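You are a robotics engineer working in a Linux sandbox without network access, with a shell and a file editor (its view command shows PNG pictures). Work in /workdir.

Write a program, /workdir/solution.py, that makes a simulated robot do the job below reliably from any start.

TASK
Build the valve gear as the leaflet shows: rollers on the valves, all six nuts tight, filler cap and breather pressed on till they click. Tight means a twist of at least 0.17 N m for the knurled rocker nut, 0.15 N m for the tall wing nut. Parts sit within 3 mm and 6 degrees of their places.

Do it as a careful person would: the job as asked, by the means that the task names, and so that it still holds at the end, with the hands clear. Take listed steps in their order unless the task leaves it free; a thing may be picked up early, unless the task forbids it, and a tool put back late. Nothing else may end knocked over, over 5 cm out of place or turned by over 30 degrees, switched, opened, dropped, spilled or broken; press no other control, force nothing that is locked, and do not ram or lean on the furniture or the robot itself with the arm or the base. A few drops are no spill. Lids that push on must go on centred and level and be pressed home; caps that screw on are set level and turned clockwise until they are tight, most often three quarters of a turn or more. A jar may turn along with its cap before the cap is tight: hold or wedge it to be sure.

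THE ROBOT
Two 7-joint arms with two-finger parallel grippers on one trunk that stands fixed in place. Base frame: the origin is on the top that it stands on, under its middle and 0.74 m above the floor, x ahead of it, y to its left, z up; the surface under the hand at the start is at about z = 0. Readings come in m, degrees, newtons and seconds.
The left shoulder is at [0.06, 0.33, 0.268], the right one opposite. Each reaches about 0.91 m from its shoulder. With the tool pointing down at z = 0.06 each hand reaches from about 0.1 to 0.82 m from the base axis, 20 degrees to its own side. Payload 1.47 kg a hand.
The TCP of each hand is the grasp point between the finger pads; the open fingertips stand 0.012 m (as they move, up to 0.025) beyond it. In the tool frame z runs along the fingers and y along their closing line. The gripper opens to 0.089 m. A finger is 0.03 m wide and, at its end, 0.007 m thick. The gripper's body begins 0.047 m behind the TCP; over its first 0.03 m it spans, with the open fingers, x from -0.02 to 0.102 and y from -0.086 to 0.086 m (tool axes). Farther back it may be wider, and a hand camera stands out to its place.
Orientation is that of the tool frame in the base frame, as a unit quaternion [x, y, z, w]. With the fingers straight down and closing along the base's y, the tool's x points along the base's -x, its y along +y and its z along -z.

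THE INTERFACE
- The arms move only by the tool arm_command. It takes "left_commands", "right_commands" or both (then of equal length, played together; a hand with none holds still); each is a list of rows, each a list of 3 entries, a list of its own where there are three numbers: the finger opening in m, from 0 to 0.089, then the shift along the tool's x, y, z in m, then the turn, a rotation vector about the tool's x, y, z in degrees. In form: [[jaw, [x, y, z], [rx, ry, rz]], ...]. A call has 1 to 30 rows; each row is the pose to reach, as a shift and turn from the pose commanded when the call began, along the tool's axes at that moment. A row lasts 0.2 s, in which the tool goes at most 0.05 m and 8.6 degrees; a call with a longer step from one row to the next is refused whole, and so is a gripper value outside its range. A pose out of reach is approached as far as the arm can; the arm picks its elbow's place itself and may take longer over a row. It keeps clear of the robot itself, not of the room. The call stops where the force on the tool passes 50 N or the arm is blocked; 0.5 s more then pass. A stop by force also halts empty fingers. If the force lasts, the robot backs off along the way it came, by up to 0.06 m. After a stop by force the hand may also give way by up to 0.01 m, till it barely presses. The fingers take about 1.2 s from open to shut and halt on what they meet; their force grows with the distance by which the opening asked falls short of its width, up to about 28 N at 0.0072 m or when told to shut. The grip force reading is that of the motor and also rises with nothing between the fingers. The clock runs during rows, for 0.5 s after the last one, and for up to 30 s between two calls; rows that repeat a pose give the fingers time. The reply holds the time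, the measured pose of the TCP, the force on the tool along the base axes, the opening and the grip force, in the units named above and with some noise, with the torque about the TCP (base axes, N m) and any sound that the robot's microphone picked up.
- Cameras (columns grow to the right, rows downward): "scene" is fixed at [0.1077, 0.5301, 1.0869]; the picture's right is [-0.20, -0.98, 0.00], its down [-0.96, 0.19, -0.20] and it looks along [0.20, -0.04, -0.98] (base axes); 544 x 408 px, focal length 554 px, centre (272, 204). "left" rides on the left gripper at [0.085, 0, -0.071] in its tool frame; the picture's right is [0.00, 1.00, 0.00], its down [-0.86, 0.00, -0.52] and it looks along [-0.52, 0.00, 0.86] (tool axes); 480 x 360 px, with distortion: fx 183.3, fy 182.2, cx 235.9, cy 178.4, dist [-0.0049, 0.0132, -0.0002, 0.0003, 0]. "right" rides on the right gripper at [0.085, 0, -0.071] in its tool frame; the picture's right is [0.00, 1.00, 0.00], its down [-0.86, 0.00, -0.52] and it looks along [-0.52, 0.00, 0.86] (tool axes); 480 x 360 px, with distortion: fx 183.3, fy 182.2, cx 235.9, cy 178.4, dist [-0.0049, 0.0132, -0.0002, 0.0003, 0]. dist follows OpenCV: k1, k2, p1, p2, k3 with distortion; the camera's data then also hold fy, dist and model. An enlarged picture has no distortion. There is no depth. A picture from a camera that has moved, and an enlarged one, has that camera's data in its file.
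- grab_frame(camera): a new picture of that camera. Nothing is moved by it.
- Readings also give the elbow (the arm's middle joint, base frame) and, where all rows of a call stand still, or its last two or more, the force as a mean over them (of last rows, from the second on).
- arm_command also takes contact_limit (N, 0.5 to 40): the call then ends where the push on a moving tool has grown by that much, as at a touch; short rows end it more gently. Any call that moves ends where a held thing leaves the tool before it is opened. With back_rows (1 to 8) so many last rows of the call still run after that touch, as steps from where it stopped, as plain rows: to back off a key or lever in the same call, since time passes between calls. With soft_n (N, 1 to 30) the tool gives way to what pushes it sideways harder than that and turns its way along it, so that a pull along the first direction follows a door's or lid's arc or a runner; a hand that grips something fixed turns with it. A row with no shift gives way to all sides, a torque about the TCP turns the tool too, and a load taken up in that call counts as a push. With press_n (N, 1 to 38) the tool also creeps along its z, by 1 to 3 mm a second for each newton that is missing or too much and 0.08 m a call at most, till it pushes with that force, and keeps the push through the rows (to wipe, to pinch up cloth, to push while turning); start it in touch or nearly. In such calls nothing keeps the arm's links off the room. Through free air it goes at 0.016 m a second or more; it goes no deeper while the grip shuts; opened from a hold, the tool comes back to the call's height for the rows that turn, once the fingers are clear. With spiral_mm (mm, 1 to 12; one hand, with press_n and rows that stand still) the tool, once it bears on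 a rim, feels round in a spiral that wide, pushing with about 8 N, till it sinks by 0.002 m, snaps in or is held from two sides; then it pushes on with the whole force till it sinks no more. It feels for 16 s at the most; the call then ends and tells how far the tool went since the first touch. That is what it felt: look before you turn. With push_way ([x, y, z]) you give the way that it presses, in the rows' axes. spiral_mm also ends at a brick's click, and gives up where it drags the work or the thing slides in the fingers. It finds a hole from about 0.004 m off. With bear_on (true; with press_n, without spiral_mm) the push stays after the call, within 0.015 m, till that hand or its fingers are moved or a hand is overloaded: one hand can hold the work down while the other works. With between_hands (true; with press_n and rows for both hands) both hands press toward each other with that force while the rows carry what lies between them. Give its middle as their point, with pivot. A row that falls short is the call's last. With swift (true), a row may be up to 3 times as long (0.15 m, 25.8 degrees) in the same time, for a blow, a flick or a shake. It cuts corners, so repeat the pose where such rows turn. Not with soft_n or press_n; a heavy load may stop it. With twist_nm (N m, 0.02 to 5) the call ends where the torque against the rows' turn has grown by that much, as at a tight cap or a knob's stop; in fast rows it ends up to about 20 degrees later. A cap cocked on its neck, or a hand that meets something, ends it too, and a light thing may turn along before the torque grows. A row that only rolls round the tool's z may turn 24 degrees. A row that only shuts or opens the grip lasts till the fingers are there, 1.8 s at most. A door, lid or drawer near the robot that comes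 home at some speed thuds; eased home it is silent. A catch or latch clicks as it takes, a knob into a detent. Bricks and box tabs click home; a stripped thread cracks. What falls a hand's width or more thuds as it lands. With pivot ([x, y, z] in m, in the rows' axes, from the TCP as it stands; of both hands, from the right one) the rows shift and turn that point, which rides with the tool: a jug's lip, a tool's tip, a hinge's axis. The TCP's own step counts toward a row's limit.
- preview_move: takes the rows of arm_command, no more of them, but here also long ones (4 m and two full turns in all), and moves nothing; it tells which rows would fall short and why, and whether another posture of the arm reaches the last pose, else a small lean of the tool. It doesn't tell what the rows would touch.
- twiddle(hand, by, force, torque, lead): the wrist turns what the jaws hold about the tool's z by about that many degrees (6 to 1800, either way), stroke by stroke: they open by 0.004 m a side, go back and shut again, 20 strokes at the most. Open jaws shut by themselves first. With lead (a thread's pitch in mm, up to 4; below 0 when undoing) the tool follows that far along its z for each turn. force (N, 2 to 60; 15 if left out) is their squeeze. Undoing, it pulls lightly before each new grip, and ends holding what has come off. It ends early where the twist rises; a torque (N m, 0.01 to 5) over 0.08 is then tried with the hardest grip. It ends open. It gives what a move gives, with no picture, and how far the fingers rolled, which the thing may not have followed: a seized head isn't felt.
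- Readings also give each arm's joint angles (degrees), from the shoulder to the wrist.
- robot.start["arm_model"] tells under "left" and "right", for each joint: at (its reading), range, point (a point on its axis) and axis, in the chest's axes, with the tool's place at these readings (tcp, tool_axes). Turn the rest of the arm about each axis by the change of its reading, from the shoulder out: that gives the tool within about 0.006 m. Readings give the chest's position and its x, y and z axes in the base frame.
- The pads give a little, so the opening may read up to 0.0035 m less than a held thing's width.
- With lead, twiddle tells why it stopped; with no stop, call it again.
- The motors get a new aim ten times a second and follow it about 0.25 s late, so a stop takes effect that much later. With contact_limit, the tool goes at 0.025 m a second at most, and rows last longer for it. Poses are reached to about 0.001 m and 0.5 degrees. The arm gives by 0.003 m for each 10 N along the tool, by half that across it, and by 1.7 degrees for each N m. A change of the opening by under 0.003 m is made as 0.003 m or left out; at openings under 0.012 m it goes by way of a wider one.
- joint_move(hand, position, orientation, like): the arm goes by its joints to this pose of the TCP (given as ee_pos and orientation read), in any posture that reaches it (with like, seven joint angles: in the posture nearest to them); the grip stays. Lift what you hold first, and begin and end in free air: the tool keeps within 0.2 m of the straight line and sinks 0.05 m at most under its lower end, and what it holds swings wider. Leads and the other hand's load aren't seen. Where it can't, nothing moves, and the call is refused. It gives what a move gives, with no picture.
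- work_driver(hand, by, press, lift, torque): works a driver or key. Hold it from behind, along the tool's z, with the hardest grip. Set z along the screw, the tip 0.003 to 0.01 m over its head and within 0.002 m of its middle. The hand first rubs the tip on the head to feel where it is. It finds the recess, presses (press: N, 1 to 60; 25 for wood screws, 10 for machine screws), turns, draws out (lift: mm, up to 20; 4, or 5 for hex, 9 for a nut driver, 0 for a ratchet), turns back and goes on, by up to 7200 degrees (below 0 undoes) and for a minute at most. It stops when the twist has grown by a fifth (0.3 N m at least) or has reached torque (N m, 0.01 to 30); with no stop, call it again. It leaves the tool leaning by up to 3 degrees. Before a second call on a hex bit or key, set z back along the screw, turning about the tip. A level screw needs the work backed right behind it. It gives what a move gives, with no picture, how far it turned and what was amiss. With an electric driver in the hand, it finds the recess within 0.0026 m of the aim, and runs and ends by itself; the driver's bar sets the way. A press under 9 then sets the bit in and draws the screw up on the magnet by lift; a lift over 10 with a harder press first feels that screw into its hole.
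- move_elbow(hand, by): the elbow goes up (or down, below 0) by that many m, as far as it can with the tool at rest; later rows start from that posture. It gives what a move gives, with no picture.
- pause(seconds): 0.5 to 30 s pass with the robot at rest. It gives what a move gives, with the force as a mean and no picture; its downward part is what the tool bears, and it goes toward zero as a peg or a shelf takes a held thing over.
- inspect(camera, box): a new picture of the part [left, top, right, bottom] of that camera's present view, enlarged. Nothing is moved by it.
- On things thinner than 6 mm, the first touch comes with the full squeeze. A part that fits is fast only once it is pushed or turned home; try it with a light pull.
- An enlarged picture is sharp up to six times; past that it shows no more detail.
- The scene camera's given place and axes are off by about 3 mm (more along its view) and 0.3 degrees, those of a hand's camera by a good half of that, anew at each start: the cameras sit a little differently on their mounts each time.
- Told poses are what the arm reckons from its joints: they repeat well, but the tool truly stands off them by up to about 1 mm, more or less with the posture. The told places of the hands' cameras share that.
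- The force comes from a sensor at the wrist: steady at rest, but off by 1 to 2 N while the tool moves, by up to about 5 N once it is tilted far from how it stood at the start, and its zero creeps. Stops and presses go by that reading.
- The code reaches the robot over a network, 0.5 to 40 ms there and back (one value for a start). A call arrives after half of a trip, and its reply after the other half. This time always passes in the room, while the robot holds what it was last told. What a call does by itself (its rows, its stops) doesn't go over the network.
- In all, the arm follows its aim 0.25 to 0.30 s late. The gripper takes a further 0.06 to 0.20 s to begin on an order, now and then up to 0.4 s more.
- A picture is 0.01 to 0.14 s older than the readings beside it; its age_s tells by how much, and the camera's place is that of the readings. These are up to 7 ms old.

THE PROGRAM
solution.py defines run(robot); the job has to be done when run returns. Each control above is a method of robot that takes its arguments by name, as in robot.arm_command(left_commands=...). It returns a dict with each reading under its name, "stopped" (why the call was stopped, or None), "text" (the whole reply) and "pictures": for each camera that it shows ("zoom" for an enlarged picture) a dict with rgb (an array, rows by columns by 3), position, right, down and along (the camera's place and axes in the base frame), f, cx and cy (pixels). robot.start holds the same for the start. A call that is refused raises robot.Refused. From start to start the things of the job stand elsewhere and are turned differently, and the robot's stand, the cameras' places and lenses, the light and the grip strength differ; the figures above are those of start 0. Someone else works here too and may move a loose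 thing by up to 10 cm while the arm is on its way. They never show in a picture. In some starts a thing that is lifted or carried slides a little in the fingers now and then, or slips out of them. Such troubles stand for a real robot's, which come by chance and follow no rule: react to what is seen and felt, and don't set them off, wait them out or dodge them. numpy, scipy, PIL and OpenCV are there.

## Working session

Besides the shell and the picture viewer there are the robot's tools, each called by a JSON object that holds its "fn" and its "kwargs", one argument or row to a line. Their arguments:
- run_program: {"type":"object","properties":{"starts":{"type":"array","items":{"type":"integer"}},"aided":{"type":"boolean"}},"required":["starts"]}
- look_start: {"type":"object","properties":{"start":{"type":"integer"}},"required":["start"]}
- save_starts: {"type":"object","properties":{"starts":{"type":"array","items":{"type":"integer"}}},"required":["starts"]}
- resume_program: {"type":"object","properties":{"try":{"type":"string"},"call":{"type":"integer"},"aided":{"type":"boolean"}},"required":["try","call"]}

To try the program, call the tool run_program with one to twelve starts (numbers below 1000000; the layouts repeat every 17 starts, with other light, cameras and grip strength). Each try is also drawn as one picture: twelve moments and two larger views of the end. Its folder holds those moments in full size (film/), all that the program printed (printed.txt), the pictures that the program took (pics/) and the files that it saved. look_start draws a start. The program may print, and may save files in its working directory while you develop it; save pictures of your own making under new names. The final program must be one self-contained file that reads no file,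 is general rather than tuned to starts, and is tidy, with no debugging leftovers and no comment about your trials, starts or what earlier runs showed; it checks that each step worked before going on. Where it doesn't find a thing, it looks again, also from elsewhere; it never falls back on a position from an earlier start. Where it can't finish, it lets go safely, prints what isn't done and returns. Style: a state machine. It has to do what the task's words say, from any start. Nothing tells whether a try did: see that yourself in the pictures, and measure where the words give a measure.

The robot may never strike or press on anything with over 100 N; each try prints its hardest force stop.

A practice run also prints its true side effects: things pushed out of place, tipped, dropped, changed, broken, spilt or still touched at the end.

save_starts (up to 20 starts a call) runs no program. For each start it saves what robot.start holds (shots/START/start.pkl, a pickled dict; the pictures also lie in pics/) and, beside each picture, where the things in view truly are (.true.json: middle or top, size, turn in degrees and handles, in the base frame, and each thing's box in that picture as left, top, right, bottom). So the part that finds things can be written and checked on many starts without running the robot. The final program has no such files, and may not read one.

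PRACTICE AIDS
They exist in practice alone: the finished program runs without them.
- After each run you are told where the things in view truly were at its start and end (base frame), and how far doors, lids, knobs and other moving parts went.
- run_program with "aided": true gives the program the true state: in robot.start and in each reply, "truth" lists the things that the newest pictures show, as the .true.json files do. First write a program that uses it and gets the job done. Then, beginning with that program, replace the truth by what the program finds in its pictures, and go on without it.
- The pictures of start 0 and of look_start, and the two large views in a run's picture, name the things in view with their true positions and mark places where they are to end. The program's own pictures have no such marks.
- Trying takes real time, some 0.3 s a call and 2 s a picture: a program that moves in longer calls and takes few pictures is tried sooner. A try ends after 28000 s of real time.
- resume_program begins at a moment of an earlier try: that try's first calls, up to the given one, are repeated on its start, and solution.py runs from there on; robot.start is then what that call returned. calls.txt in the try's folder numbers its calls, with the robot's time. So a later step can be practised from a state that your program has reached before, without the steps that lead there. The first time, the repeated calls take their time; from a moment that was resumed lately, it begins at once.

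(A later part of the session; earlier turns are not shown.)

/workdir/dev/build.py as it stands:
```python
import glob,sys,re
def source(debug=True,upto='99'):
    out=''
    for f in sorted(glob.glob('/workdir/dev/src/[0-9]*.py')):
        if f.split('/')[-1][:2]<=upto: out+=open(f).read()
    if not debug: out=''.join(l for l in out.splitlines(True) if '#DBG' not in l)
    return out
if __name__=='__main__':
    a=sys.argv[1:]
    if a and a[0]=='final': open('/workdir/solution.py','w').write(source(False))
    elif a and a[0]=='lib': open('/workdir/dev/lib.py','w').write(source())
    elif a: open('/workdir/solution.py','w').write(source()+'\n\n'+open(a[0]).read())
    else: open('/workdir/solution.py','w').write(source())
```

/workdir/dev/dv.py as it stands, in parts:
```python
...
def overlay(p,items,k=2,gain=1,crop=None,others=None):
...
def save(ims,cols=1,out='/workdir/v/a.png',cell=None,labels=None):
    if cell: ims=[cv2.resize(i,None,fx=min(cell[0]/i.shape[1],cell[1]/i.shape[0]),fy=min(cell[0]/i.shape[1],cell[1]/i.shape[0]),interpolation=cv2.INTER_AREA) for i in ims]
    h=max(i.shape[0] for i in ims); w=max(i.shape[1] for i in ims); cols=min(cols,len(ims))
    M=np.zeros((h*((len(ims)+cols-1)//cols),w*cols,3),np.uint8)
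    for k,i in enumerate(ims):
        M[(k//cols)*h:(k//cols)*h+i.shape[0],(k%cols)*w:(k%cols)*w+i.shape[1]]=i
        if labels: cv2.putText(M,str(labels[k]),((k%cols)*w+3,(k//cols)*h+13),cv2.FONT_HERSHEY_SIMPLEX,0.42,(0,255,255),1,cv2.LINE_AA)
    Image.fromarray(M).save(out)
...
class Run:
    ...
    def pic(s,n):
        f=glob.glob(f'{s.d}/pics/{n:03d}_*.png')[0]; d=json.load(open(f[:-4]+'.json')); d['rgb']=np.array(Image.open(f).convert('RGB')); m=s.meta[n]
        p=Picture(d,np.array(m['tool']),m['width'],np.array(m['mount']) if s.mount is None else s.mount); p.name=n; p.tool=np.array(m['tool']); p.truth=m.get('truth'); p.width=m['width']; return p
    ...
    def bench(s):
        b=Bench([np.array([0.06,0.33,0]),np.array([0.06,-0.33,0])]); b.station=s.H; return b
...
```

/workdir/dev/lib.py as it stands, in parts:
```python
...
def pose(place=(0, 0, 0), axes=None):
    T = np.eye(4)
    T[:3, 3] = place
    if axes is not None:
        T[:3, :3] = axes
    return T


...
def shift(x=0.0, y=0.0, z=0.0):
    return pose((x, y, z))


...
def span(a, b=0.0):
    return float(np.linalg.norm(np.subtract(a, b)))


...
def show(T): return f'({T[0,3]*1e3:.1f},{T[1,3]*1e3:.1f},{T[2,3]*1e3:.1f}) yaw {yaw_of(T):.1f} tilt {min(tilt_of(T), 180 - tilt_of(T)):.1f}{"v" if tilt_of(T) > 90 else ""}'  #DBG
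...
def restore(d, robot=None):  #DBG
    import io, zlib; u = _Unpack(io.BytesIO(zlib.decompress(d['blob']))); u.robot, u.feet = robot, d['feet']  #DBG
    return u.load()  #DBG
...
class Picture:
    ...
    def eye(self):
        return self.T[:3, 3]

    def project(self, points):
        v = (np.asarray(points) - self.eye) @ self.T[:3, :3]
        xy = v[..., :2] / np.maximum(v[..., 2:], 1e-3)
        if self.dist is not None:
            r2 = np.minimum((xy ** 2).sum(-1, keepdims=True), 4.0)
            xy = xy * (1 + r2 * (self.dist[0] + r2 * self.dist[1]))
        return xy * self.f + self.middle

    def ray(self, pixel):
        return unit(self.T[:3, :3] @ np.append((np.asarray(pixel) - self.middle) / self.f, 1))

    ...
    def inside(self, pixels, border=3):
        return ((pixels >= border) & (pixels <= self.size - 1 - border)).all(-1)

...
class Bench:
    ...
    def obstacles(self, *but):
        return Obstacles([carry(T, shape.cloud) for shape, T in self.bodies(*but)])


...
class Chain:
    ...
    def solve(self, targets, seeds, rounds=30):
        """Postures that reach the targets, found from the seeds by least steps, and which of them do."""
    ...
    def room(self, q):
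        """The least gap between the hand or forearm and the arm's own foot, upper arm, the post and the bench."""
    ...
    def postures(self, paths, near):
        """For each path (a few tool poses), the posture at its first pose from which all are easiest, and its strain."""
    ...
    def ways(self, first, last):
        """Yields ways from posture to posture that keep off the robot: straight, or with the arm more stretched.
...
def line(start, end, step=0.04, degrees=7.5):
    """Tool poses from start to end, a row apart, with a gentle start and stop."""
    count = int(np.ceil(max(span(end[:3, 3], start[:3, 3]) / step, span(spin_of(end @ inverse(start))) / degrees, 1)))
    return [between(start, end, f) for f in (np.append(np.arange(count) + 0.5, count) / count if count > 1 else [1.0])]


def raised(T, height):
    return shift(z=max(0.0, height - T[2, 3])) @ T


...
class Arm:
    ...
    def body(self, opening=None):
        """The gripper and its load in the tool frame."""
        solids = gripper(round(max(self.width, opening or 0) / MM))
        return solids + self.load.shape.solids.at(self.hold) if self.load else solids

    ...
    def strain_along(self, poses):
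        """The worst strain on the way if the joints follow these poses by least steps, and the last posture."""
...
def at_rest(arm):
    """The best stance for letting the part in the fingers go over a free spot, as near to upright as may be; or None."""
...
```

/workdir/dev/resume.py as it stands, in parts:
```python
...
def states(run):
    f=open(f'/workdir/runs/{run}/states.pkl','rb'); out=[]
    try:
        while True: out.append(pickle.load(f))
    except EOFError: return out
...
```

```bash
cd /workdir; cat dev/resume.py dev/sim.py; cat dev/rnd.py; ls dev; cat > /tmp/a.py <<'E'
from dv import *
r=Run('024_start53')
ns=[n for n in r.meta if 500<n<540]
ps=[r.pic(n) for n in r.meta if n<70 and 'left' in glob.glob(f'{r.d}/pics/{n:03d}_*.png')[0]]
ps=sorted(ps,key=lambda p:span(p.project(np.array([0,0,0.1])),(240,180)))[:4]
save([p.rgb for p in ps],2,labels=[p.name for p in ps])
E
./py /tmp/a.py
```

```text
"""resume.py RUN TIME [STATE] [extra.py]: builds solution.py to go on from the checkpoint at that time"""
import sys,pickle,base64,os
sys.path.insert(0,'/workdir/dev'); import build
def states(run):
    f=open(f'/workdir/runs/{run}/states.pkl','rb'); out=[]
    try:
        while True: out.append(pickle.load(f))
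    except EOFError: return out
if __name__=='__main__':
    run,t=sys.argv[1],float(sys.argv[2]); rest=sys.argv[3:]
    extra=''.join(open(a).read() for a in rest if a.endswith('.py')); names=[a for a in rest if not a.endswith('.py')]
    d=min((d for d in states(run) if not names or d['state']==names[0]),key=lambda d:abs(d['t']-t))
    calls=[l.split() for l in open(f'/workdir/runs/{run}/calls.txt') if l[0].isdigit()]
    n=[c for c in calls if float(c[1])<=d['t']+0.051][-1]
    code=f'''

def run(robot):
    import base64
    job, state = restore(_pickle.loads(base64.b64decode({base64.b64encode(pickle.dumps(d))!r})), robot)
    job.arm.read(robot.start)
    if 'prepare' in globals(): state = prepare(job, state)
    job.run(state)
'''
    open('/workdir/solution.py','w').write(build.source()+code+'\n\n'+extra)
    print(d['t'],d['state'],d['steps'],'-> call',n)
from dv import *
import pickle
class FakeArm(Arm):
    def __init__(s,d,bench):
        s.chain=Chain.__new__(Chain); s.chain.__dict__.update(d['chain']); s.q=d['q']; s.T=s.aim=d['T']; s.bench=bench; s.load=None; s.width=s.opening=0.04; s.previews=0; s.side='left'
    def reaches(s,T,opening):
        s.previews+=1; return s.chain.off_foot(T[None])[0]>0.011
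def scene(d):
    b=Bench(d['feet']); b.station=d['station']
    b.parts=[Part(LEAFLET_ORDER[k],T,fitted=f,measured=m) for k,T,f,m in d['parts']]
    for p in b.parts: p.T=shift(z=max(0.0,-carry(p.T,p.shape.cloud)[:,2].min()))@p.T
    steps=[(k,s) for k in LEAFLET_ORDER for s in k.seats][-d['steps']:]
    part=b.parts[d['i']]
    return FakeArm(d,b),part,(b.station@steps[0][1] if steps[0][0] is part.kind else None)
def tell(arm,part,f):
    if not f: return 'NONE'
    grip=[g for g in part.kind.grips if abs(g.width*MM-f.width)<1e-6]
    b=max(bite(f.G[None],faces(part.shape,g,w)[0],f.width)[0] for g in grip for w in range(len(g.ways)) if abs(g.ways[w][:3,1]@f.G[:3,1])>0.999)
    s=f"{'seat' if f.to_seat else 'move'} c{f.cost:.1f} lean {lean_of(f.T):.0f} skew {span(spin_of(f.T@inverse(part.T@f.G))):.0f} G {show(f.G)} w{f.width*1e3:.0f}/{f.opening*1e3:.0f} bite {b*1e3:.1f} foot {arm.chain.off_foot(f.T[None])[0]*1e3:.0f} gap {arm.bench.obstacles(part).gap(gripper(round(f.opening*1e3),round(f.width*1e3)).at(f.T))*1e3:.1f}"
    if not f.to_seat:
        arm.load,arm.hold,arm.held_width=part,inverse(f.G),f.width
        r=at_rest(arm); arm.load=None
        if r: P=r.T@inverse(f.G); s+=f" -> tilt {tilt_of(P):.0f} lean {lean_of(r.T):.0f} low {carry(P,part.shape.cloud)[:,2].min()*1e3:.1f} c{r.cost:.1f}"
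        else: s+=' -> NO REST'
    return s
if __name__=='__main__':
    for s,d in pickle.load(open('/workdir/dev/fails022.pkl','rb')).items():
        arm,part,seat=scene(d); t=time.time(); f=at_part(arm,part,seat); t=time.time()-t
        print(s,part.kind.name,f'{t:.1f}s p{arm.previews}',tell(arm,part,f))
from sim import *
d0=pickle.load(open('/workdir/dev/fails022.pkl','rb'))[34]
def random_case(rng,mode):
    b=Bench(d0['feet']); b.station=shift(*TR[rng.integers(17)]['H'],0)
    arm=FakeArm(d0,b); solids=b.solids()
    kind=[GUIDES,GUIDES,ROCKERS,ROCKERS,ROCKERS,NUTS,NUTS,BREATHERS][rng.integers(8)] if mode!='drop' else [RODS,GUIDES,ROCKERS,NUTS,WING_NUTS,BREATHERS,CAPS][rng.integers(7)]
    rest=kind.rests[rng.integers(len(kind.rests))] if mode=='drop' else UPRIGHT
    while True:
        if mode=='base': c=b.feet[0]+spin(Z*rng.uniform(-110,110))@X*rng.uniform(0.085,0.16)
        else: c=carry(b.station,(rng.uniform(-0.13,0.13),rng.uniform(-0.2,0.2),0))
        T=b.levelled(kind.shape,centred(kind.shape,turn(Z,rng.uniform(0,360))@rest,c+0.01*Z)); T=tidied(kind,T)
        P=carry(T,kind.shape.cloud)
        if P[:,2].min()<0.03 and solids.distance(P+0.0005*Z).min()>0 and solids.distance(P[P[:,2]>P[:,2].min()+0.003]).min()>0.002: break
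    part=Part(kind,T); b.parts=[part]
    return arm,part,b.station@kind.seats[0]
if __name__=='__main__':
    mode,n=sys.argv[1],int(sys.argv[2]); cs=[]
    for k in range(n):
        arm,part,seat=random_case(np.random.default_rng(k),mode); t=time.time(); f=at_part(arm,part,seat); t=time.time()-t
        cs.append((f.cost if f else 99,bool(f and f.to_seat),t))
        if not f or len(sys.argv)>3:
            v=part.centre-arm.chain.foot
            print(k,part.kind.name,show(inverse(arm.bench.station)@part.T),f'r {span(v[:2]):.3f} dir {np.degrees(np.arctan2(v[1],v[0])):.0f} {t:.1f}s p{arm.previews}',tell(arm,part,f))
    cs=np.array(cs); print('none',(cs[:,0]==99).sum(),'seat',cs[:,1].sum(),'of',n,'cost pct',np.percentile(cs[:,0],[25,50,75,90]),'t',cs[:,2].mean(),cs[:,2].max())
__pycache__
base.py
both.sh
build.py
calib0.py
calib1.py
colours.pkl
d1.py
d2.py
d3.py
d4.py
d5.py
d6.py
d7.py
d8.py
d9.py
dv.py
e1.py
e2.py
e3.py
e_close.py
e_rivals.py
e_score.py
e_spot.py
ed.py
fails022.pkl
flip.py
geo.py
ih.py
k12.npy
kin.py
lg.sh
lib.py
mont.py
plans022.pkl
probe.pkl
reg.py
resume.py
rnd.py
sim.py
src
src_022
t.py
t1.py
t2.py
t3.py
t_survey.py
tr.sh
truth.pkl
vt.py
x1.py
```

View /workdir/v/a.png

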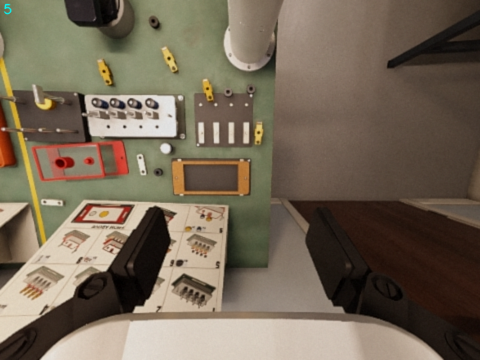

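```bash
cd /workdir; cat > /tmp/a.py <<'E'
from dv import *
ims=[];lab=[]
for run in ('024_start53','024_start56','024_start59'):
    r=Run(run)
    ps=[r.pic(n) for n in r.meta if n<120]
    ps=[p for p in ps if p.f[0]<200 and p.inside(p.project(np.array([0,0,0.05])),20)]
    b=r.bench()
    for p in ps[:2]: ims.append(overlay(p,[(b.robot,pose())],k=1,gain=1.5)); lab.append(f'{run} {p.name} {p.eye.round(2)}')
save(ims,3,labels=lab)
E
./py /tmp/a.py
```

```text
Traceback (most recent call last):
  File "/tmp/a.py", line 9, in <module>
    save(ims,3,labels=lab)
    ~~~~^^^^^^^^^^^^^^^^^^
  File "/workdir/dev/dv.py", line 24, in save
    h=max(i.shape[0] for i in ims); w=max(i.shape[1] for i in ims); cols=min(cols,len(ims))
ValueError: max() iterable argument is empty
```

View /workdir/v/a.png

```text
The path /workdir/v/a.png does not exist. Please provide a valid path.
```

```bash
cd /workdir; cat > /tmp/a.py <<'E'
from dv import *
ims=[];lab=[]
for run in ('024_start53','024_start56','024_start64','022_start36','022_start39'):
    r=Run(run)
    ps=[r.pic(n) for n in r.meta if n<140]
    ps=[p for p in ps if p.f[0]<330 and p.inside(p.project(np.array([0,0,0.05])),5)]
    b=r.bench()
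    for p in ps[:2]: ims.append(overlay(p,[(b.robot,pose())],k=1,gain=1.5)); lab.append(f'{run} {p.name} {p.eye.round(2)}')
print(lab)
save(ims[:6],3,labels=lab,cell=(480,360))
E
./py /tmp/a.py; sed -n 1,60p dev/src/40_vision.py
```

```text
['024_start53 12 [0.3  0.1  0.31]', '024_start53 49 [ 0.06 -0.16  0.34]', '024_start56 46 [ 0.14 -0.09  0.34]', '022_start39 58 [ 0.14 -0.09  0.34]']


# ---------------------------------------------------------------- pictures

class Picture:
    """A picture of the hand camera, with the tool's pose and opening; `mount` corrects the told camera frame."""

    def __init__(self, data, tool, width, mount):
        self.rgb = np.asarray(data["rgb"], np.uint8)
        u, _, vt = np.linalg.svd(np.array([data["right"], data["down"], data["along"]], float).T)
        self.told = pose(carry(tool, CAMERA[:3, 3]), u @ vt)
        self.T, self.hand = self.told @ mount, gripper(round(width / MM)).at(tool)
        self.f = np.array([data["f"], data.get("fy", data["f"])], float)
        self.middle = np.array([data["cx"], data["cy"]], float) - 0.5
        self.dist = data.get("dist")
        self.size, self.spreads = np.array(self.rgb.shape[1::-1]), {}

    @property
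    def eye(self):
        return self.T[:3, 3]

    def project(self, points):
        v = (np.asarray(points) - self.eye) @ self.T[:3, :3]
        xy = v[..., :2] / np.maximum(v[..., 2:], 1e-3)
        if self.dist is not None:
            r2 = np.minimum((xy ** 2).sum(-1, keepdims=True), 4.0)
            xy = xy * (1 + r2 * (self.dist[0] + r2 * self.dist[1]))
        return xy * self.f + self.middle

    def ray(self, pixel):
        return unit(self.T[:3, :3] @ np.append((np.asarray(pixel) - self.middle) / self.f, 1))

    def on_level(self, pixel, height):
        """The point at that height which a pixel shows."""
        ray = self.ray(pixel)
        return self.eye + ray * (height - self.eye[2]) / min(ray[2], -0.05)

    def inside(self, pixels, border=3):
        return ((pixels >= border) & (pixels <= self.size - 1 - border)).all(-1)

    def scale(self, point):
        """Pixels to the metre at that point."""
        return self.f[0] / max((point - self.eye) @ self.T[:3, 2], 0.02)

    def blockers(self, others):
        return self.hand if others is None else others + self.hand

    @cached_property
    def tones(self):
        """The picture on a logarithmic scale, on which edges count alike in light and in shade."""
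        return np.log(cv2.GaussianBlur(self.rgb.astype(np.float32), (0, 0), 0.9) + 18)

    @cached_property
    def tints(self):
        """How well each pixel suits each colour, from 0 to 1; colours are judged against the bench's green."""
        r, g, b = cv2.split(np.log(cv2.GaussianBlur(self.rgb.astype(np.float32), (0, 0), 1.0) + 8))
        hues = np.dstack([r - g, g - b, (r + g + b) / 3])
        bare = (r - g < 0.06) & (g - b > 0.15) & (g - b < 0.5) & (2 * g - r - b > 0.24) & (g > 3.8)
        hues = hues - (np.median(hues[bare], 0) if bare.sum() > 3000 else BENCH_GREEN)
        local = cv2.blur(cv2.blur(np.dstack([hues * bare[..., None], bare]), (61, 61)), (61, 61))
```

View /workdir/v/a.png

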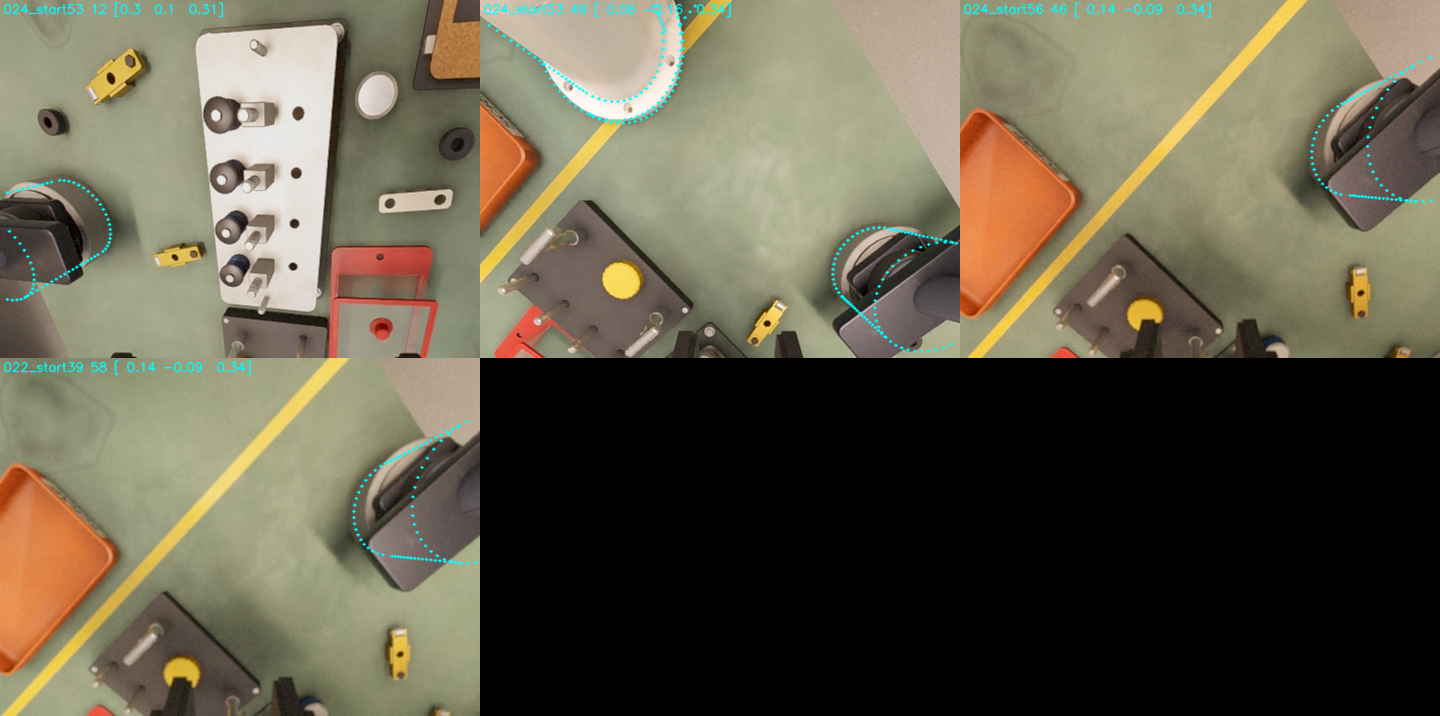

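```bash
cd /workdir; cat > /tmp/a.py <<'E'
from dv import *
from resume import states
def tri(obs):
    A=np.zeros((3,3));b=np.zeros(3)
    for p,u in obs:
        d=p.ray(u); M=np.eye(3)-np.outer(d,d); A+=M; b+=M@p.eye
    x=np.linalg.solve(A,b); return x.round(3),[ (p.project(x)-u).round(0) for p,u in obs]
r=Run('024_start53'); a,b=r.pic(12),r.pic(49); c=Run('024_start56').pic(46)
k=a.size[0]/480; print(a.size,b.size,c.size)
print(tri([(a,np.array((84,228))*k),(b,np.array((352,322))*b.size[0]/480),(c,np.array((368,192))*c.size[0]/480)]))
print(tri([(a,np.array((76,284))*k),(c,np.array((400,230))*c.size[0]/480)]))
print(tri([(a,np.array((76,284))*k),(b,np.array((352,322))*b.size[0]/480),(c,np.array((368,192))*c.size[0]/480)]))
print(tri([(a,np.array((84,228))*k),(c,np.array((400,230))*c.size[0]/480)]))
S=states('024_start53')
d=[d for d in S if d['state']=='LAY_DOWN'][-3]
job,_=restore(d); arm=job.arm
print(show(arm.T),arm.q,arm.chain.room(arm.q[None]))
f=at_rest(arm); print(show(f.T),f.cost)
T=shift(z=0.04)@f.T; then=[f.T]; body,obstacles=arm.body(),arm.bench.obstacles(arm.load)
for height, back in itertools.product((0.2, 0.27, 0.36), (0.0, 0.06)):
    begin, end = (raised(P @ shift(z=-back * (P[2, 3] < height)), height) for P in (arm.aim, T))
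    rise, first = arm.strain_along(line(arm.aim, begin))
    (last,), (strain,) = arm.chain.postures([[end, T, *then]], first)
    print(height,back,rise,strain,first.round(),last.round(),len(list(arm.chain.ways(first,last))), arm.chain.room(np.linspace(first,last,9)).round(3))
E
./py /tmp/a.py
```

```text
[480 358] [480 358] [480 358]
(array([0.062, 0.002, 0.049]), [array([8., 7.]), array([11., -1.]), array([-1.,  5.])])
(array([ 0.092, -0.002,  0.133]), [array([-20.,  -6.]), array([-24.,   1.])])
(array([ 0.072, -0.024,  0.099]), [array([-2., -3.]), array([3., 6.]), array([-7., -8.])])
(array([0.075, 0.025, 0.082]), [array([-12.,  -5.]), array([-13.,   0.])])
(16.4,102.4,205.7) yaw 118.9 tilt 11.1v [ 129.8  -62.7  -17.8  165.1  -26.7   72.5 -113.2] [0.0031]
(101.8,-80.9,32.5) yaw -59.9 tilt 11.7v 1.0380625821203904
0.2 0.0 1.7335359156089885 0.7875683596208467 [ 130.  -63.  -18.  165.  -27.   72. -113.] [  51.   37.   49.   86.  159.  -79. -138.] 0 [ 0.003 -0.049 -0.055 -0.065 -0.069 -0.059 -0.095 -0.027  0.028]
0.2 0.06 1.7335359156089885 0.8404802858825168 [ 130.  -63.  -18.  165.  -27.   72. -113.] [  3.   9.  81. 118.  -4.  71.  26.] 0 [ 0.003 -0.024 -0.039 -0.061 -0.095 -0.096 -0.075 -0.026  0.02 ]
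0.27 0.0 1.7119458741516769 1.5892892007046056 [ 132.  -62.  -14.  155.  -23.   82. -115.] [ 44.  -4.  36. 112.   7.  82.  19.] 0 [ 0.003 -0.019 -0.043 -0.057 -0.078 -0.078 -0.059 -0.037  0.005]
0.27 0.06 1.4974348438577894 1.362494723961403 [ 132.  -63.  -13.  155.  -22.   83. -113.] [ 43.  -1.  38. 110.   5.  82.  20.] 0 [ 0.011 -0.01  -0.04  -0.061 -0.08  -0.082 -0.062 -0.032  0.007]
0.36 0.0 1.711537598308929 0.3554219961623596 [ 133.  -57.  -11.  138.  -20.   93. -117.] [14. -7. 63. 97.  9. 97. 17.] 0 [ 0.003 -0.011 -0.035 -0.064 -0.081 -0.089 -0.053 -0.014  0.028]
0.36 0.06 1.6030231005137319 0.3326993409343001 [ 133.  -58.  -10.  139.  -19.   94. -116.] [11. -2. 69. 94.  6. 97. 20.] 0 [ 0.011 -0.004 -0.03  -0.065 -0.087 -0.079 -0.047 -0.006  0.039]
```

View /workdir/runs/024_start53/film.png

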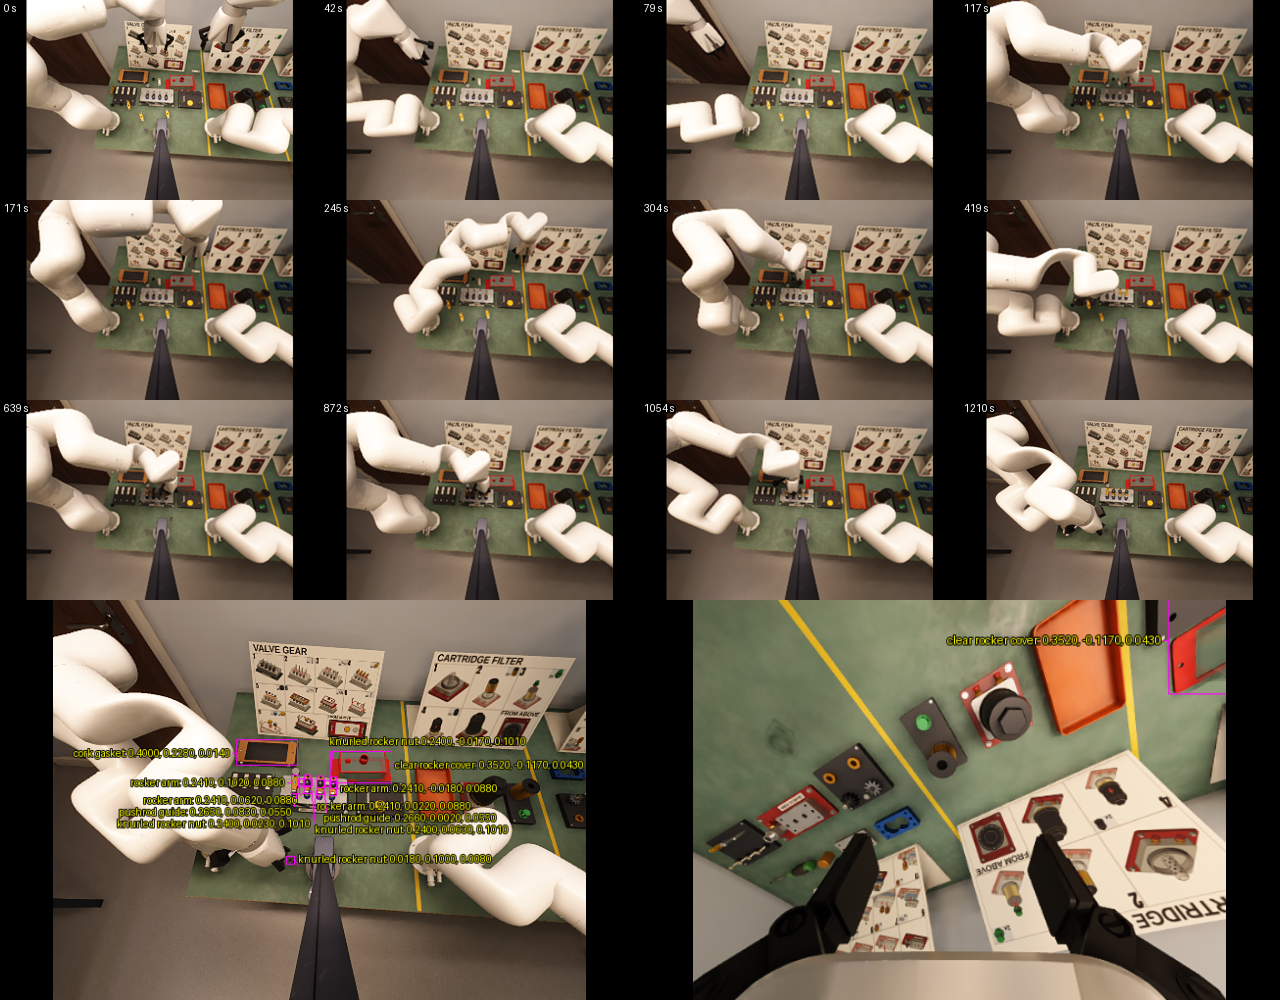

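```bash
cd /workdir; sed -n 60,253p dev/src/40_vision.py; grep -n "def \|^class " dev/src/20_shapes.py dev/src/10_math.py
```

```text
        local = cv2.blur(cv2.blur(np.dstack([hues * bare[..., None], bare]), (61, 61)), (61, 61))
        warm, yellow, light = cv2.split(hues - local[..., :3] / (local[..., 3:] + 0.03))
        green = (ramp(yellow - warm, -0.22, -0.12) * ramp(yellow, 0.22, 0.12) * ramp(light, -1.4, -1.0)
                 * ramp(light, 0.4, 0.25))
        grey = (1 - green) * ramp(yellow, 0.25, 0.1) * ramp(warm, 0.5, 0.35)
        golden = ramp(yellow, 0.12, 0.25) * ramp(yellow - 1.3 * warm, -0.05, 0.1)
        dark, bright = grey * ramp(light, 0.3, 0.1), ramp(light, 0.15, 0.3)
        return {"green": green, "steel": grey, "dark": dark, "black": dark, "cream": grey * ramp(light, -0.1, 0.2),
                "gold": np.maximum(golden, 0.35 + 0.5 * bright - 0.35 * dark), "yellow": golden,
                "blue": grey * ramp(yellow, 0.1, -0.35), "red": ramp(warm - yellow, 0.3, 0.6),
                "cork": ramp(warm, 0.17, 0.27) * ramp(yellow - 0.45 * warm, -0.12, 0.0) * (1 - golden)}

    @cached_property
    def ridges(self):
        """Thin lines along the edges, as two channels that hold twice the edge's direction."""
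        gx, gy = (cv2.Sobel(self.tones, cv2.CV_32F, dx, 1 - dx, scale=0.125) for dx in (1, 0))
        xx, yy, xy = (gx * gx).sum(2), (gy * gy).sum(2), (gx * gy).sum(2)
        power, way = xx + yy, 0.5 * np.arctan2(2 * xy, xx - yy)
        here = np.dstack(np.meshgrid(*map(np.arange, self.size)))
        across = np.dstack([np.cos(way), np.sin(way)])
        crest = (power >= sample(power, here + across)) & (power > sample(power, here - across))
        weight = crest * np.abs(across).max(2) / (power + EDGE_CONTRAST ** 2)
        return np.dstack([(xx - yy) * weight, 2 * xy * weight]).astype(np.float32)

    def spread_ridges(self, sigma):
        sigma = max(0.8, round(sigma * 2) / 2)
        if sigma not in self.spreads:
            blurred = cv2.GaussianBlur(self.ridges, (0, 0), sigma) * np.float32(2.6 * sigma)
            self.spreads[sigma] = blurred / np.maximum(1, np.linalg.norm(blurred, axis=2, keepdims=True))
        return self.spreads[sigma]

    def outline(self, shape, T, others=None):
        """The shape's visible edge points, their pixels and the edges' normals in the picture."""
        points, tangents = shape.edges_seen(T, self.eye, self.blockers(others))
        pixels = self.project(points)
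        along = self.project(points + 0.1 * MM * tangents) - pixels
        keep = self.inside(pixels) & (np.linalg.norm(along, axis=1) > 0.02 * MM * self.scale(T[:3, 3]))
        return points[keep], pixels[keep], unit(along[keep]) @ np.array([[0, 1], [-1, 0]])

    def edges_across(self, pixels, normals, tolerance):
        """For each pixel, the offset along its normal of the likeliest edge, and a weight from 0 to 1."""
        n = int(np.clip(np.ceil(2.5 * tolerance) + 2, 4, 30))
        offsets = np.arange(-n, n + 1) * max(1.0, 2.5 * tolerance / (n - 2))
        line = pixels[:, None] + offsets[:, None] * normals[:, None]
        aside = 1.5 * normals[:, None, ::-1] * (1, -1)
        left, middle, right = (sample(self.tones, line + k * aside) for k in (-1, 0, 1))
        profile = (left + middle + right) / 3
        across = np.linalg.norm(profile[:, 2:] - profile[:, :-2], axis=2) / (offsets[2] - offsets[0])
        along = np.linalg.norm(right - left, axis=2)[:, 2:-2] / 3
        before, peak, after = across[:, :-2], across[:, 1:-1], across[:, 2:]
        where = offsets[2:-2] + (offsets[1] - offsets[0]) * np.clip(
            0.5 * (before - after) / np.minimum(before - 2 * peak + after, -1e-9), -0.5, 0.5)
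        strength = (peak >= before) & (peak > after)
        strength = strength * peak ** 2 / (peak ** 2 + EDGE_CONTRAST ** 2 + 3 * along ** 2)
        merit = strength * (peak + 1e-9) ** 0.25 * np.exp(-0.5 * (where / tolerance) ** 2)
        best = np.arange(len(pixels)), merit.argmax(1)
        return where[best], strength[best] * np.exp(-0.5 * (where[best] / tolerance) ** 2)


EDGE_CONTRAST = 0.04
BENCH_GREEN = np.float32([-0.03, 0.31, 4.7])


def ramp(value, zero, one):
    return np.clip((value - zero) / (one - zero), 0, 1)


def sample(image, pixels):
    at = np.asarray(pixels, np.float32)
    return cv2.remap(image, at[..., 0], at[..., 1], cv2.INTER_LINEAR, borderMode=cv2.BORDER_REPLICATE)


# ---------------------------------------------------------------- fitting a shape to pictures

def edge_equations(picture, shape, T, others, tolerance):
    """Normal equations for a small move of the shape about its centre."""
    centre = carry(T, shape.centre)
    points, pixels, normals = picture.outline(shape, T, others)
    if len(points) < 6:
        return np.zeros((6, 6)), np.zeros(6)
    scale = picture.scale(centre)
    offsets, weights = picture.edges_across(pixels, normals, max(tolerance * scale, 0.9))
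    slope = np.stack([((picture.project(points + 1e-5 * a) - pixels) * normals).sum(1) for a in (X, Y, Z)], 1) / 1e-5
    J = np.hstack([slope, np.cross(points - centre, slope)])
    noise = max(0.5, 0.2 * MM * scale) ** 2 * max(1.0, len(points) / 40)
    return (J.T * weights) @ J / noise, (J.T * weights) @ offsets / noise


def stiffness(slack, axes=np.eye(3)):
    """The weight of a belief that a pose is right to within slack (3 lengths in mm, 3 angles) along some axes."""
    B = np.kron(np.eye(2), axes[:3, :3])
    return B @ np.diag(1 / np.append(np.array(slack[:3]) * MM, np.radians(slack[3:])) ** 2) @ B.T


def difference(T, start, shape):
    return np.append(carry(T, shape.centre) - carry(start, shape.centre), np.radians(spin_of(T @ inverse(start))))


def refine(pictures, shape, T, belief, others=None, prior=None, tolerances=(1.5, 1.0, 0.7, 0.5, 0.35, 0.35)):
    """Moves the shape from T till its edges lie on those in the pictures, looking ever less far (mm) for them."""
    prior = T if prior is None else prior
    for tolerance in tolerances:
        A, b = (sum(v) for v in zip(*(edge_equations(p, shape, T, others, tolerance * MM) for p in pictures)))
        T = nudge(T, np.linalg.solve(A + belief, b - belief @ difference(T, prior, shape)), carry(T, shape.centre))
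    return T


def box_of_shifts(reach, step, axes=np.eye(3)):
    """A grid of shifts out to reach (three lengths, mm) along some axes."""
    ranges = [np.arange(-int(r / step), int(r / step) + 1) * step * MM for r in reach]
    return np.stack(np.meshgrid(*ranges), -1).reshape(-1, 3) @ axes[:3, :3].T


STAY = np.zeros((1, 3))


def edge_lengths(pixels, normals, every, width):
    """The length of edge (pixels) that every so many points stand for; edges that coincide are counted once."""
    at = (pixels / width).astype(np.float32)
    ways = np.column_stack([normals[:, 0] ** 2 - normals[:, 1] ** 2, 2 * normals[:, 0] * normals[:, 1]]).astype(np.float32)
    apart = (at[::every] ** 2).sum(1)[:, None] + (at ** 2).sum(1) - 2 * at[::every] @ at.T
    crowd = (np.maximum(0, 1 - apart) * np.maximum(0, ways[::every] @ ways.T)).sum(1)
    return every * width * 4 / 3 / crowd, ways[::every]


def edge_scores(picture, shape, T, shifts, blur, others):
    """For each shift of the shape, the length of its edges that lie on the picture's; and the length in view."""
    centre = carry(T, shape.centre)
    _, pixels, normals = picture.outline(shape, T, others)
    if not len(pixels):
        return np.zeros(len(shifts)), 0
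    every, scale = max(1, len(pixels) // 140), picture.scale(centre)
    lengths, ways = edge_lengths(pixels, normals, every, max(1.4 * shape.step, 1.6 * blur) * scale)
    moves = picture.project(centre + shifts) - picture.project(centre)
    found = sample(picture.spread_ridges(blur * scale), moves[:, None] + pixels[::every])
    return found.reshape(len(shifts), -1) @ (ways * lengths[:, None]).ravel() / scale, lengths.sum() / scale


def edges_found(picture, shape, T, others):
    """The length of the shape's edges that lie closely on the picture's, and the length in view."""
    _, pixels, normals = picture.outline(shape, T, others)
    if not len(pixels):
        return 0.0, 0.0
    scale = picture.scale(carry(T, shape.centre))
    lengths = edge_lengths(pixels, normals, 1, 1.4 * shape.step * scale)[0] / scale
    return picture.edges_across(pixels, normals, max(0.9, 0.5 * MM * scale))[1] @ lengths, lengths.sum()


def tint_scores(picture, shape, T, shifts, others):
    """For each shift of the shape, the area of its skin that has the right colour; and the area in view."""
    centre = carry(T, shape.centre)
    points, colours, weights = shape.skin_seen(T, picture.eye, picture.blockers(others))
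    pixels = picture.project(points)
    weights = weights * picture.inside(pixels) * (1.4 * shape.step) ** 2
    every = max(1, len(points) // (100 if len(shifts) > 1 else 2000))
    moves, scores = picture.project(centre + shifts) - picture.project(centre), np.zeros(len(shifts))
    for colour in set(colours[::every]):
        which = np.nonzero(colours[::every] == colour)[0] * every
        scores += sample(picture.tints[colour], moves[:, None] + pixels[which]) @ weights[which]
    return scores * weights.sum() / max(weights[::every].sum(), 1e-12), weights.sum()


def merit(edges, length, tint, area):
    """How much a shape explains of a picture, in millimetres of edge."""
    return (edges - 0.25 * length) / MM + 0.25 * (tint - 0.5 * area) / MM ** 2


def merits(pictures, shape, T, shifts, blur, others):
    return sum(merit(*edge_scores(p, shape, T, shifts, blur * MM, others), *tint_scores(p, shape, T, shifts, others))
               for p in pictures)


def slide(pictures, shape, T, shifts, blur, others=None):
    """T moved by whichever of the shifts suits the edges best."""
    scores = sum(edge_scores(p, shape, T, shifts, blur * MM, others)[0] for p in pictures)
    return pose(shifts[np.argmax(scores)]) @ T


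def calibrate(pictures, station):
    """Fits the head's pose and the error in the camera's mounting to pictures of the head from several sides."""
    prior = shift(*station[:2, 3]) @ turn(Z, yaw_of(station))
    A, b = np.zeros((12, 12)), np.zeros(12)
    A[:6, :6], A[6:, 6:] = stiffness((50, 50, 0.5, 0.15, 0.15, 5)), stiffness((1.7, 1.7, 1.7, 0.2, 0.2, 0.2))
    for picture in pictures:
        T = slide([picture], HEAD, station, box_of_shifts((7, 7, 0), 1), 1.2)
        T = refine([picture], HEAD, T, stiffness((5, 5, 3, 0.3, 0.3, 1)))
        measured = edge_equations(picture, HEAD, T, None, 0.4 * MM)[0]
        weight = np.linalg.inv(np.linalg.inv(measured + np.eye(6)) + np.linalg.inv(stiffness((0.6,) * 3 + (0.1,) * 3)))
        R, arm = picture.told[:3, :3], carry(T, HEAD.centre) - picture.eye
        J = np.hstack([np.eye(6), -np.block([[R, np.cross(R.T, arm).T], [np.zeros((3, 3)), R]])])
        A, b = A + J.T @ weight @ J, b + J.T @ weight @ difference(T, prior, HEAD)
        say('  head view', picture.name, show(T))  #DBG
    answer = np.linalg.solve(A, b)
    return nudge(prior, answer[:6], carry(prior, HEAD.centre)), nudge(pose(), answer[6:], np.zeros(3))
dev/src/20_shapes.py:6:class Solid:
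dev/src/20_shapes.py:14:def block(xs, ys, zs, colour, radius=0.0):
dev/src/20_shapes.py:19:def slab(x, y, length, width, zs, colour, radius=0.0):
dev/src/20_shapes.py:23:def drum(x, y, diameter, zs, colour):
dev/src/20_shapes.py:27:def moved(T, solid):
dev/src/20_shapes.py:31:class Solids:
dev/src/20_shapes.py:34:    def __init__(self, frames, half, radius, opaque):
dev/src/20_shapes.py:38:    def of(solids):
dev/src/20_shapes.py:43:    def __add__(self, other):
dev/src/20_shapes.py:47:    def __getitem__(self, which):
dev/src/20_shapes.py:50:    def __len__(self):
dev/src/20_shapes.py:53:    def at(self, T):
dev/src/20_shapes.py:56:    def local(self, points):
dev/src/20_shapes.py:59:    def distances(self, points):
dev/src/20_shapes.py:67:    def distance(self, points):
dev/src/20_shapes.py:72:    def hulls(self, grown=0.0):
dev/src/20_shapes.py:79:    def hide(self, points, eye, own=None):
dev/src/20_shapes.py:103:def outline(solid, step):
dev/src/20_shapes.py:121:def spread(half, step):
dev/src/20_shapes.py:126:class Shape:
dev/src/20_shapes.py:132:    def __init__(self, solids, holes=(), step=1.5):
dev/src/20_shapes.py:137:    def edges(self):
dev/src/20_shapes.py:141:        def add(T, point, tangent, one, other, smooth, index):
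dev/src/20_shapes.py:172:    def skin(self):
dev/src/20_shapes.py:194:    def cloud(self):
dev/src/20_shapes.py:199:    def centre(self):
dev/src/20_shapes.py:203:    def reach(self):
dev/src/20_shapes.py:206:    def edges_seen(self, T, eye, others=None):
dev/src/20_shapes.py:217:    def skin_seen(self, T, eye, others=None):
dev/src/10_math.py:25:def pose(place=(0, 0, 0), axes=None):
dev/src/10_math.py:33:def spin(vector):
dev/src/10_math.py:38:def spin_of(axes):
dev/src/10_math.py:42:def turn(axis, degrees):
dev/src/10_math.py:46:def shift(x=0.0, y=0.0, z=0.0):
dev/src/10_math.py:50:def inverse(T):
dev/src/10_math.py:54:def carry(T, points):
dev/src/10_math.py:58:def carry_all(poses, points):
dev/src/10_math.py:62:def columns(points):
dev/src/10_math.py:67:def nudge(T, step, about):
dev/src/10_math.py:73:def unit(v):
dev/src/10_math.py:77:def span(a, b=0.0):
dev/src/10_math.py:81:def wrap(degrees):
dev/src/10_math.py:85:def yaw_of(T):
dev/src/10_math.py:89:def angle(a, b):
dev/src/10_math.py:93:def tilt_of(T):
dev/src/10_math.py:97:def tool_down(yaw, pitch=0.0):
```

```bash
cd /workdir; sed -n 404,420p runs/024_start64/log.txt | cut -c1-200; sed -n 420,500p runs/024_start64/log.txt | grep -v "cpu\|swing\|known" | cut -c1-200 | head -40; sed -n 440,470p runs/024_start65/log.txt | grep -v "known" | cut -c1-220; cat > /tmp/a.py <<'E'
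from dv import *
r=Run('024_start64')
ns=[n for n in r.meta if 1615<r.meta[n]['t']<1700]
for n in ns:
    print(n,[(t['name'],t['centre'],t.get('tilt')) for t in r.meta[n]['truth'] or [] if 'wing' in t['name'] or 'cap' in t['name']])
ps=[r.pic(n) for n in ns]
save([p.rgb for p in ps[:9]],3,labels=[p.name for p in ps],cell=(400,300))
E
./py /tmp/a.py | head -12 | cut -c1-200
```

```text
1604 cpu117 CHOOSE 3 
1604 cpu117 MEASURE 3 wing nut
  examined wing nut [643, 645] <(253.9,325.7,21.6) yaw 0.1 tilt 0.1 m273 e0.70 t0.92> from (253.5,326.6,22.3) yaw 0.0 tilt 0.1
1610 cpu117 PLAN 3 wing nut
  plan seat (253.8,325.5,112.3) yaw -179.9 tilt 0.1v G (-0.0,0.0,90.8) yaw 180.0 tilt 0.0v w 0.0077 open 0.02 1.7
1610 cpu120 PICK 3 wing nut
  pre-grasp 648 <(253.8,325.7,21.8) yaw -0.0 tilt 0.1 m130 e0.72 t0.84> [-0.1 -0.   0.2]
  gripped 0.0081 [ 0.2 -0.2  0.9] [-0.1 -0.3 -0.1]
TROUBLE PICK the wing nut did not come up
1624 cpu120 RECOVER 3 wing nut
  holding 0.0  (253.7,325.2,132.2) yaw -179.9 tilt 0.3v
1627 cpu120 SEARCH 3 wing nut
   recognised [658] 54 wing nut <(305.5,332.7,29.2) yaw -90.0 tilt 90.0v m173 e0.41 t0.95> g nut:173 guide:87 ather:81
   recognised [659] 27 knurled nut <(422.4,239.7,11.0) yaw -105.9 tilt 90.0v m8 e0.30 t0.28> d nut:8
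1629 cpu124 IDENTIFY 3 wing nut
known: ather [151, 595, 19] 1.86; guide [530, 405, 7] 1.16; guide [528, 356, 12] 1.16; r cap [278, 268, 29] 1.61; d nut [415, 242, 11] 0.60;
1629 cpu124 CHOOSE 3 wing nut
  examined wing nut [661, 665] <(303.2,332.6,41.5) yaw -88.9 tilt 74.3v m283 e0.22 t0.98> from (305.5,332.7,29.2) yaw -90.0 tilt 90.0v
   recognised [668] 63 rocker <(292.4,172.5,13.8) yaw 0.2 tilt 87.9 m81 e0.27 t0.89> ocker:81 r cap:38
   recognised [669] 22 knurled nut <(241.3,323.1,34.4) yaw 134.3 tilt 85.0v m24 e0.26 t0.83> d nut:24 ather:-40
   recognised [670] 50 pushrod guide <(185.9,392.3,11.4) yaw -76.6 tilt 73.4v m4 e0.41 t0.34> guide:4 g nut:-9 d nut:-7
   recognised [677] 34 knurled nut <(206.8,342.8,13.2) yaw -9.5 tilt 88.6 m22 e0.40 t0.65> d nut:22 ocker:-25
  examined pushrod guide [691, 693] <(529.8,356.6,3.4) yaw -0.6 tilt 14.8 m133 e0.58 t0.54> from (533.1,356.5,12.4) yaw 94.5 tilt 89.8
   recognised [691, 693] 50 wing nut <(529.2,394.3,6.6) yaw 2.3 tilt 89.8 m119 e0.34 t0.68> g nut:119 guide:111 ocker:96 ather:93 d nut:4
  third view 695 <(529.9,356.6,3.7) yaw -0.4 tilt 14.1 m210 e0.52 t0.58>
  examined pushrod guide [697, 699] <(525.6,404.9,7.1) yaw 16.8 tilt 89.0 m166 e0.48 t0.72> from (535.5,404.7,7.1) yaw 150.1 tilt 88.4
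   recognised [697, 699] 50 pushrod guide <(525.5,400.8,7.1) yaw 36.4 tilt 89.2 m170 e0.50 t0.72> guide:170 g nut:120 ocker:120 d nut:24 ather:79
  third view 701 <(525.9,403.2,7.1) yaw -173.5 tilt 89.2v m147 e0.50 t0.55>
  examined knurled nut [703, 705] <(215.0,321.0,13.2) yaw 177.9 tilt 89.0 m-89 e0.18 t0.02> from (206.8,342.8,13.2) yaw -99.5 tilt 88.6
   recognised [703, 705] 50 wing nut <(237.2,351.1,29.8) yaw -3.3 tilt 89.9v m76 e0.11 t0.86> d nut:43 g nut:76 ocker:-12 guide:-30
  examined pushrod guide [707, 709] <(188.9,390.1,16.2) yaw 162.9 tilt 81.5v m-223 e0.02 t0.00> from (187.1,401.8,8.5) yaw -76.6 tilt 73.4
   recognised [707, 709] 50 rocker <(187.5,398.6,6.3) yaw 90.6 tilt 77.1v m-172 e0.04 t0.34> g nut:-203 ocker:-172
   recognised [714] 69 rocker <(212.3,307.1,7.8) yaw 160.1 tilt 65.5 m67 e0.47 t0.63> guide:53 g nut:44 ocker:67
  examined rocker [732, 734] <(211.6,294.2,-2.1) yaw -94.5 tilt 72.8 m-72 e0.20 t0.37> from (212.3,307.1,7.8) yaw 160.1 tilt 65.5
   recognised [732, 734] 50 wing nut <(233.5,320.8,23.7) yaw 11.9 tilt 85.7v m176 e0.13 t1.00> g nut:176 ocker:-29 ather:84
TROUBLE IDENTIFY no wing nut is in sight
   recognised [740] 27 knurled nut <(237.8,392.4,7.5) yaw 1.2 tilt 29.9 m10 e0.42 t0.40> d nut:10
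   recognised [741] 27 knurled nut <(307.0,665.0,8.7) yaw 162.7 tilt 52.4 m41 e0.31 t1.00> d nut:41
   recognised [750] 47 wing nut <(304.7,300.7,35.6) yaw -106.6 tilt 89.8v m175 e0.34 t0.99> g nut:175 ather:78 guide:68
   recognised [751] 27 knurled nut <(243.1,383.9,7.7) yaw -1.0 tilt 27.1 m19 e0.45 t0.46> d nut:19
  examined knurled nut [755, 757] <(244.8,386.3,0.0) yaw -14.2 tilt 33.6 m18 e0.44 t0.43> from (243.1,383.9,7.7) yaw 179.4 tilt 27.1
   recognised [755, 757] 50 wing nut <(301.5,389.5,34.1) yaw -91.1 tilt 68.3v m75 e0.43 t0.70> ather:13 d nut:26 g nut:75 ocker:-62 guide:9
  third view 759 <(301.4,389.7,33.8) yaw -90.7 tilt 68.1v m78 e0.41 t0.67>
TROUBLE PLAN no grasp reaches the wing nut
  examined wing nut [762, 764] <(305.0,391.3,20.9) yaw -90.6 tilt 78.6v m90 e0.48 t0.77> from (301.4,389.7,34.4) yaw -90.7 tilt 68.1v
  third view 770 <(305.4,391.3,22.1) yaw -90.1 tilt 78.8v m76 e0.37 t0.60>
TROUBLE PLAN no grasp reaches the wing nut
  examined wing nut [773, 777] <(307.3,398.8,7.9) yaw -89.5 tilt 81.3v m34 e0.43 t0.78> from (305.4,391.3,22.1) yaw -90.1 tilt 78.8v
  third view 779 <(308.0,391.3,0.8) yaw -92.2 tilt 87.4v m55 e0.50 t0.68>
TROUBLE PLAN no grasp reaches the wing nut
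  examined wing nut [782, 784] <(305.0,391.2,20.5) yaw -90.9 tilt 78.7v m86 e0.49 t0.77> from (308.0,391.3,16.0) yaw -92.2 tilt 87.4v
1815 cpu126 CHOOSE 2 breather
1815 cpu126 MEASURE 2 breather
  examined breather [731, 733] <(465.2,470.3,14.6) yaw -177.7 tilt 89.3 m343 e0.60 t0.92> from (465.7,471.9,14.9) yaw 78.3 tilt 89.9v
  third view 735 <(465.1,470.4,14.4) yaw -177.0 tilt 89.2 m494 e0.59 t0.90>
1824 cpu128 PLAN 2 breather
  plan move (445.3,460.4,37.5) yaw 20.7 tilt 35.8v G (-22.7,6.1,24.5) yaw 165.0 tilt 56.3v w 0.027 open 0.053 10.9
1824 cpu129 PICK 2 breather
  swing (428.1,379.9,102.1) yaw 95.4 tilt 27.7v [-64. -29.  72. 158.   3.  22.  98.] -> (447.3,456.9,82.5) yaw 20.7 tilt 35.8v [ -0. -24. -11. 154. -55.  33.  57.] 1
  pre-grasp 740 <(465.3,470.0,14.4) yaw -179.6 tilt 89.2 m174 e0.64 t0.93> [ 0.2 -0.4  0. ]
  gripped 0.03 [-0.5  1.2  3.2] [0.3 0.3 0.7]
TROUBLE PICK the fingers did not close on the breather
1837 cpu130 RECOVER 2 breather
1841 cpu130 CHOOSE 2 breather
1841 cpu130 MEASURE 2 breather
  examined breather [748, 750] <(466.6,467.7,14.1) yaw -89.8 tilt 89.7 m330 e0.61 t0.94> from (465.3,470.0,14.4) yaw -179.6 tilt 89.2
  third view 753 <(466.6,467.9,14.1) yaw 178.2 tilt 89.4 m482 e0.63 t0.87>
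1850 cpu132 PLAN 2 breather
  plan move (449.4,459.0,38.7) yaw -156.0 tilt 26.3v G (-24.3,6.5,21.5) yaw -15.0 tilt 67.5v w 0.027 open 0.049 10.9
1850 cpu133 PICK 2 breather
  swing (415.9,455.1,135.4) yaw 104.1 tilt 26.0v [ -1. -18. -26. 156.  29.  30.  56.] -> (451.5,455.6,83.7) yaw -156.0 tilt 26.3v [ -18.  -19.    8.  147.  -29.   39. -142.] 1
  pre-grasp 758 <(465.8,467.2,14.5) yaw -179.8 tilt 89.3 m136 e0.72 t0.65> [-0.9 -0.7  0.4]
  gripped 0.0292 [-0.7  1.4  2.6] [ 0.7 -0.   0.4]
  true 
  hold 765 <(465.1,474.4,69.3) yaw -148.5 tilt 89.0 m23 e0.29 t0.58> [-1.6 -0.4 -0.2] [-0.   0.  -0.2] <(471.3,470.0,67.2) yaw 124.4 tilt 88.8 m73 e0.49 t0.65> [-4.4 -7.6  1.3] [ 4.6 -5.4 19. ]
TROUBLE PICK the breather does not show in the fingers
1869 cpu133 RECOVER 2 breather
  holding 0.0292  (449.3,458.2,94.0) yaw -155.7 tilt 26.1v
1874 cpu133 LAY_DOWN 2 breather
  laid (449.1,475.1,5.3) yaw -60.1 tilt 11.9 [-0.1  0.   2. ]
1885 cpu134 CHOOSE 2 breather
1885 cpu134 MEASURE 2 breather
648 []
657 []
658 []
659 []
661 []
665 []
667 []
668 []
669 []
670 []
672 []
674 []
```

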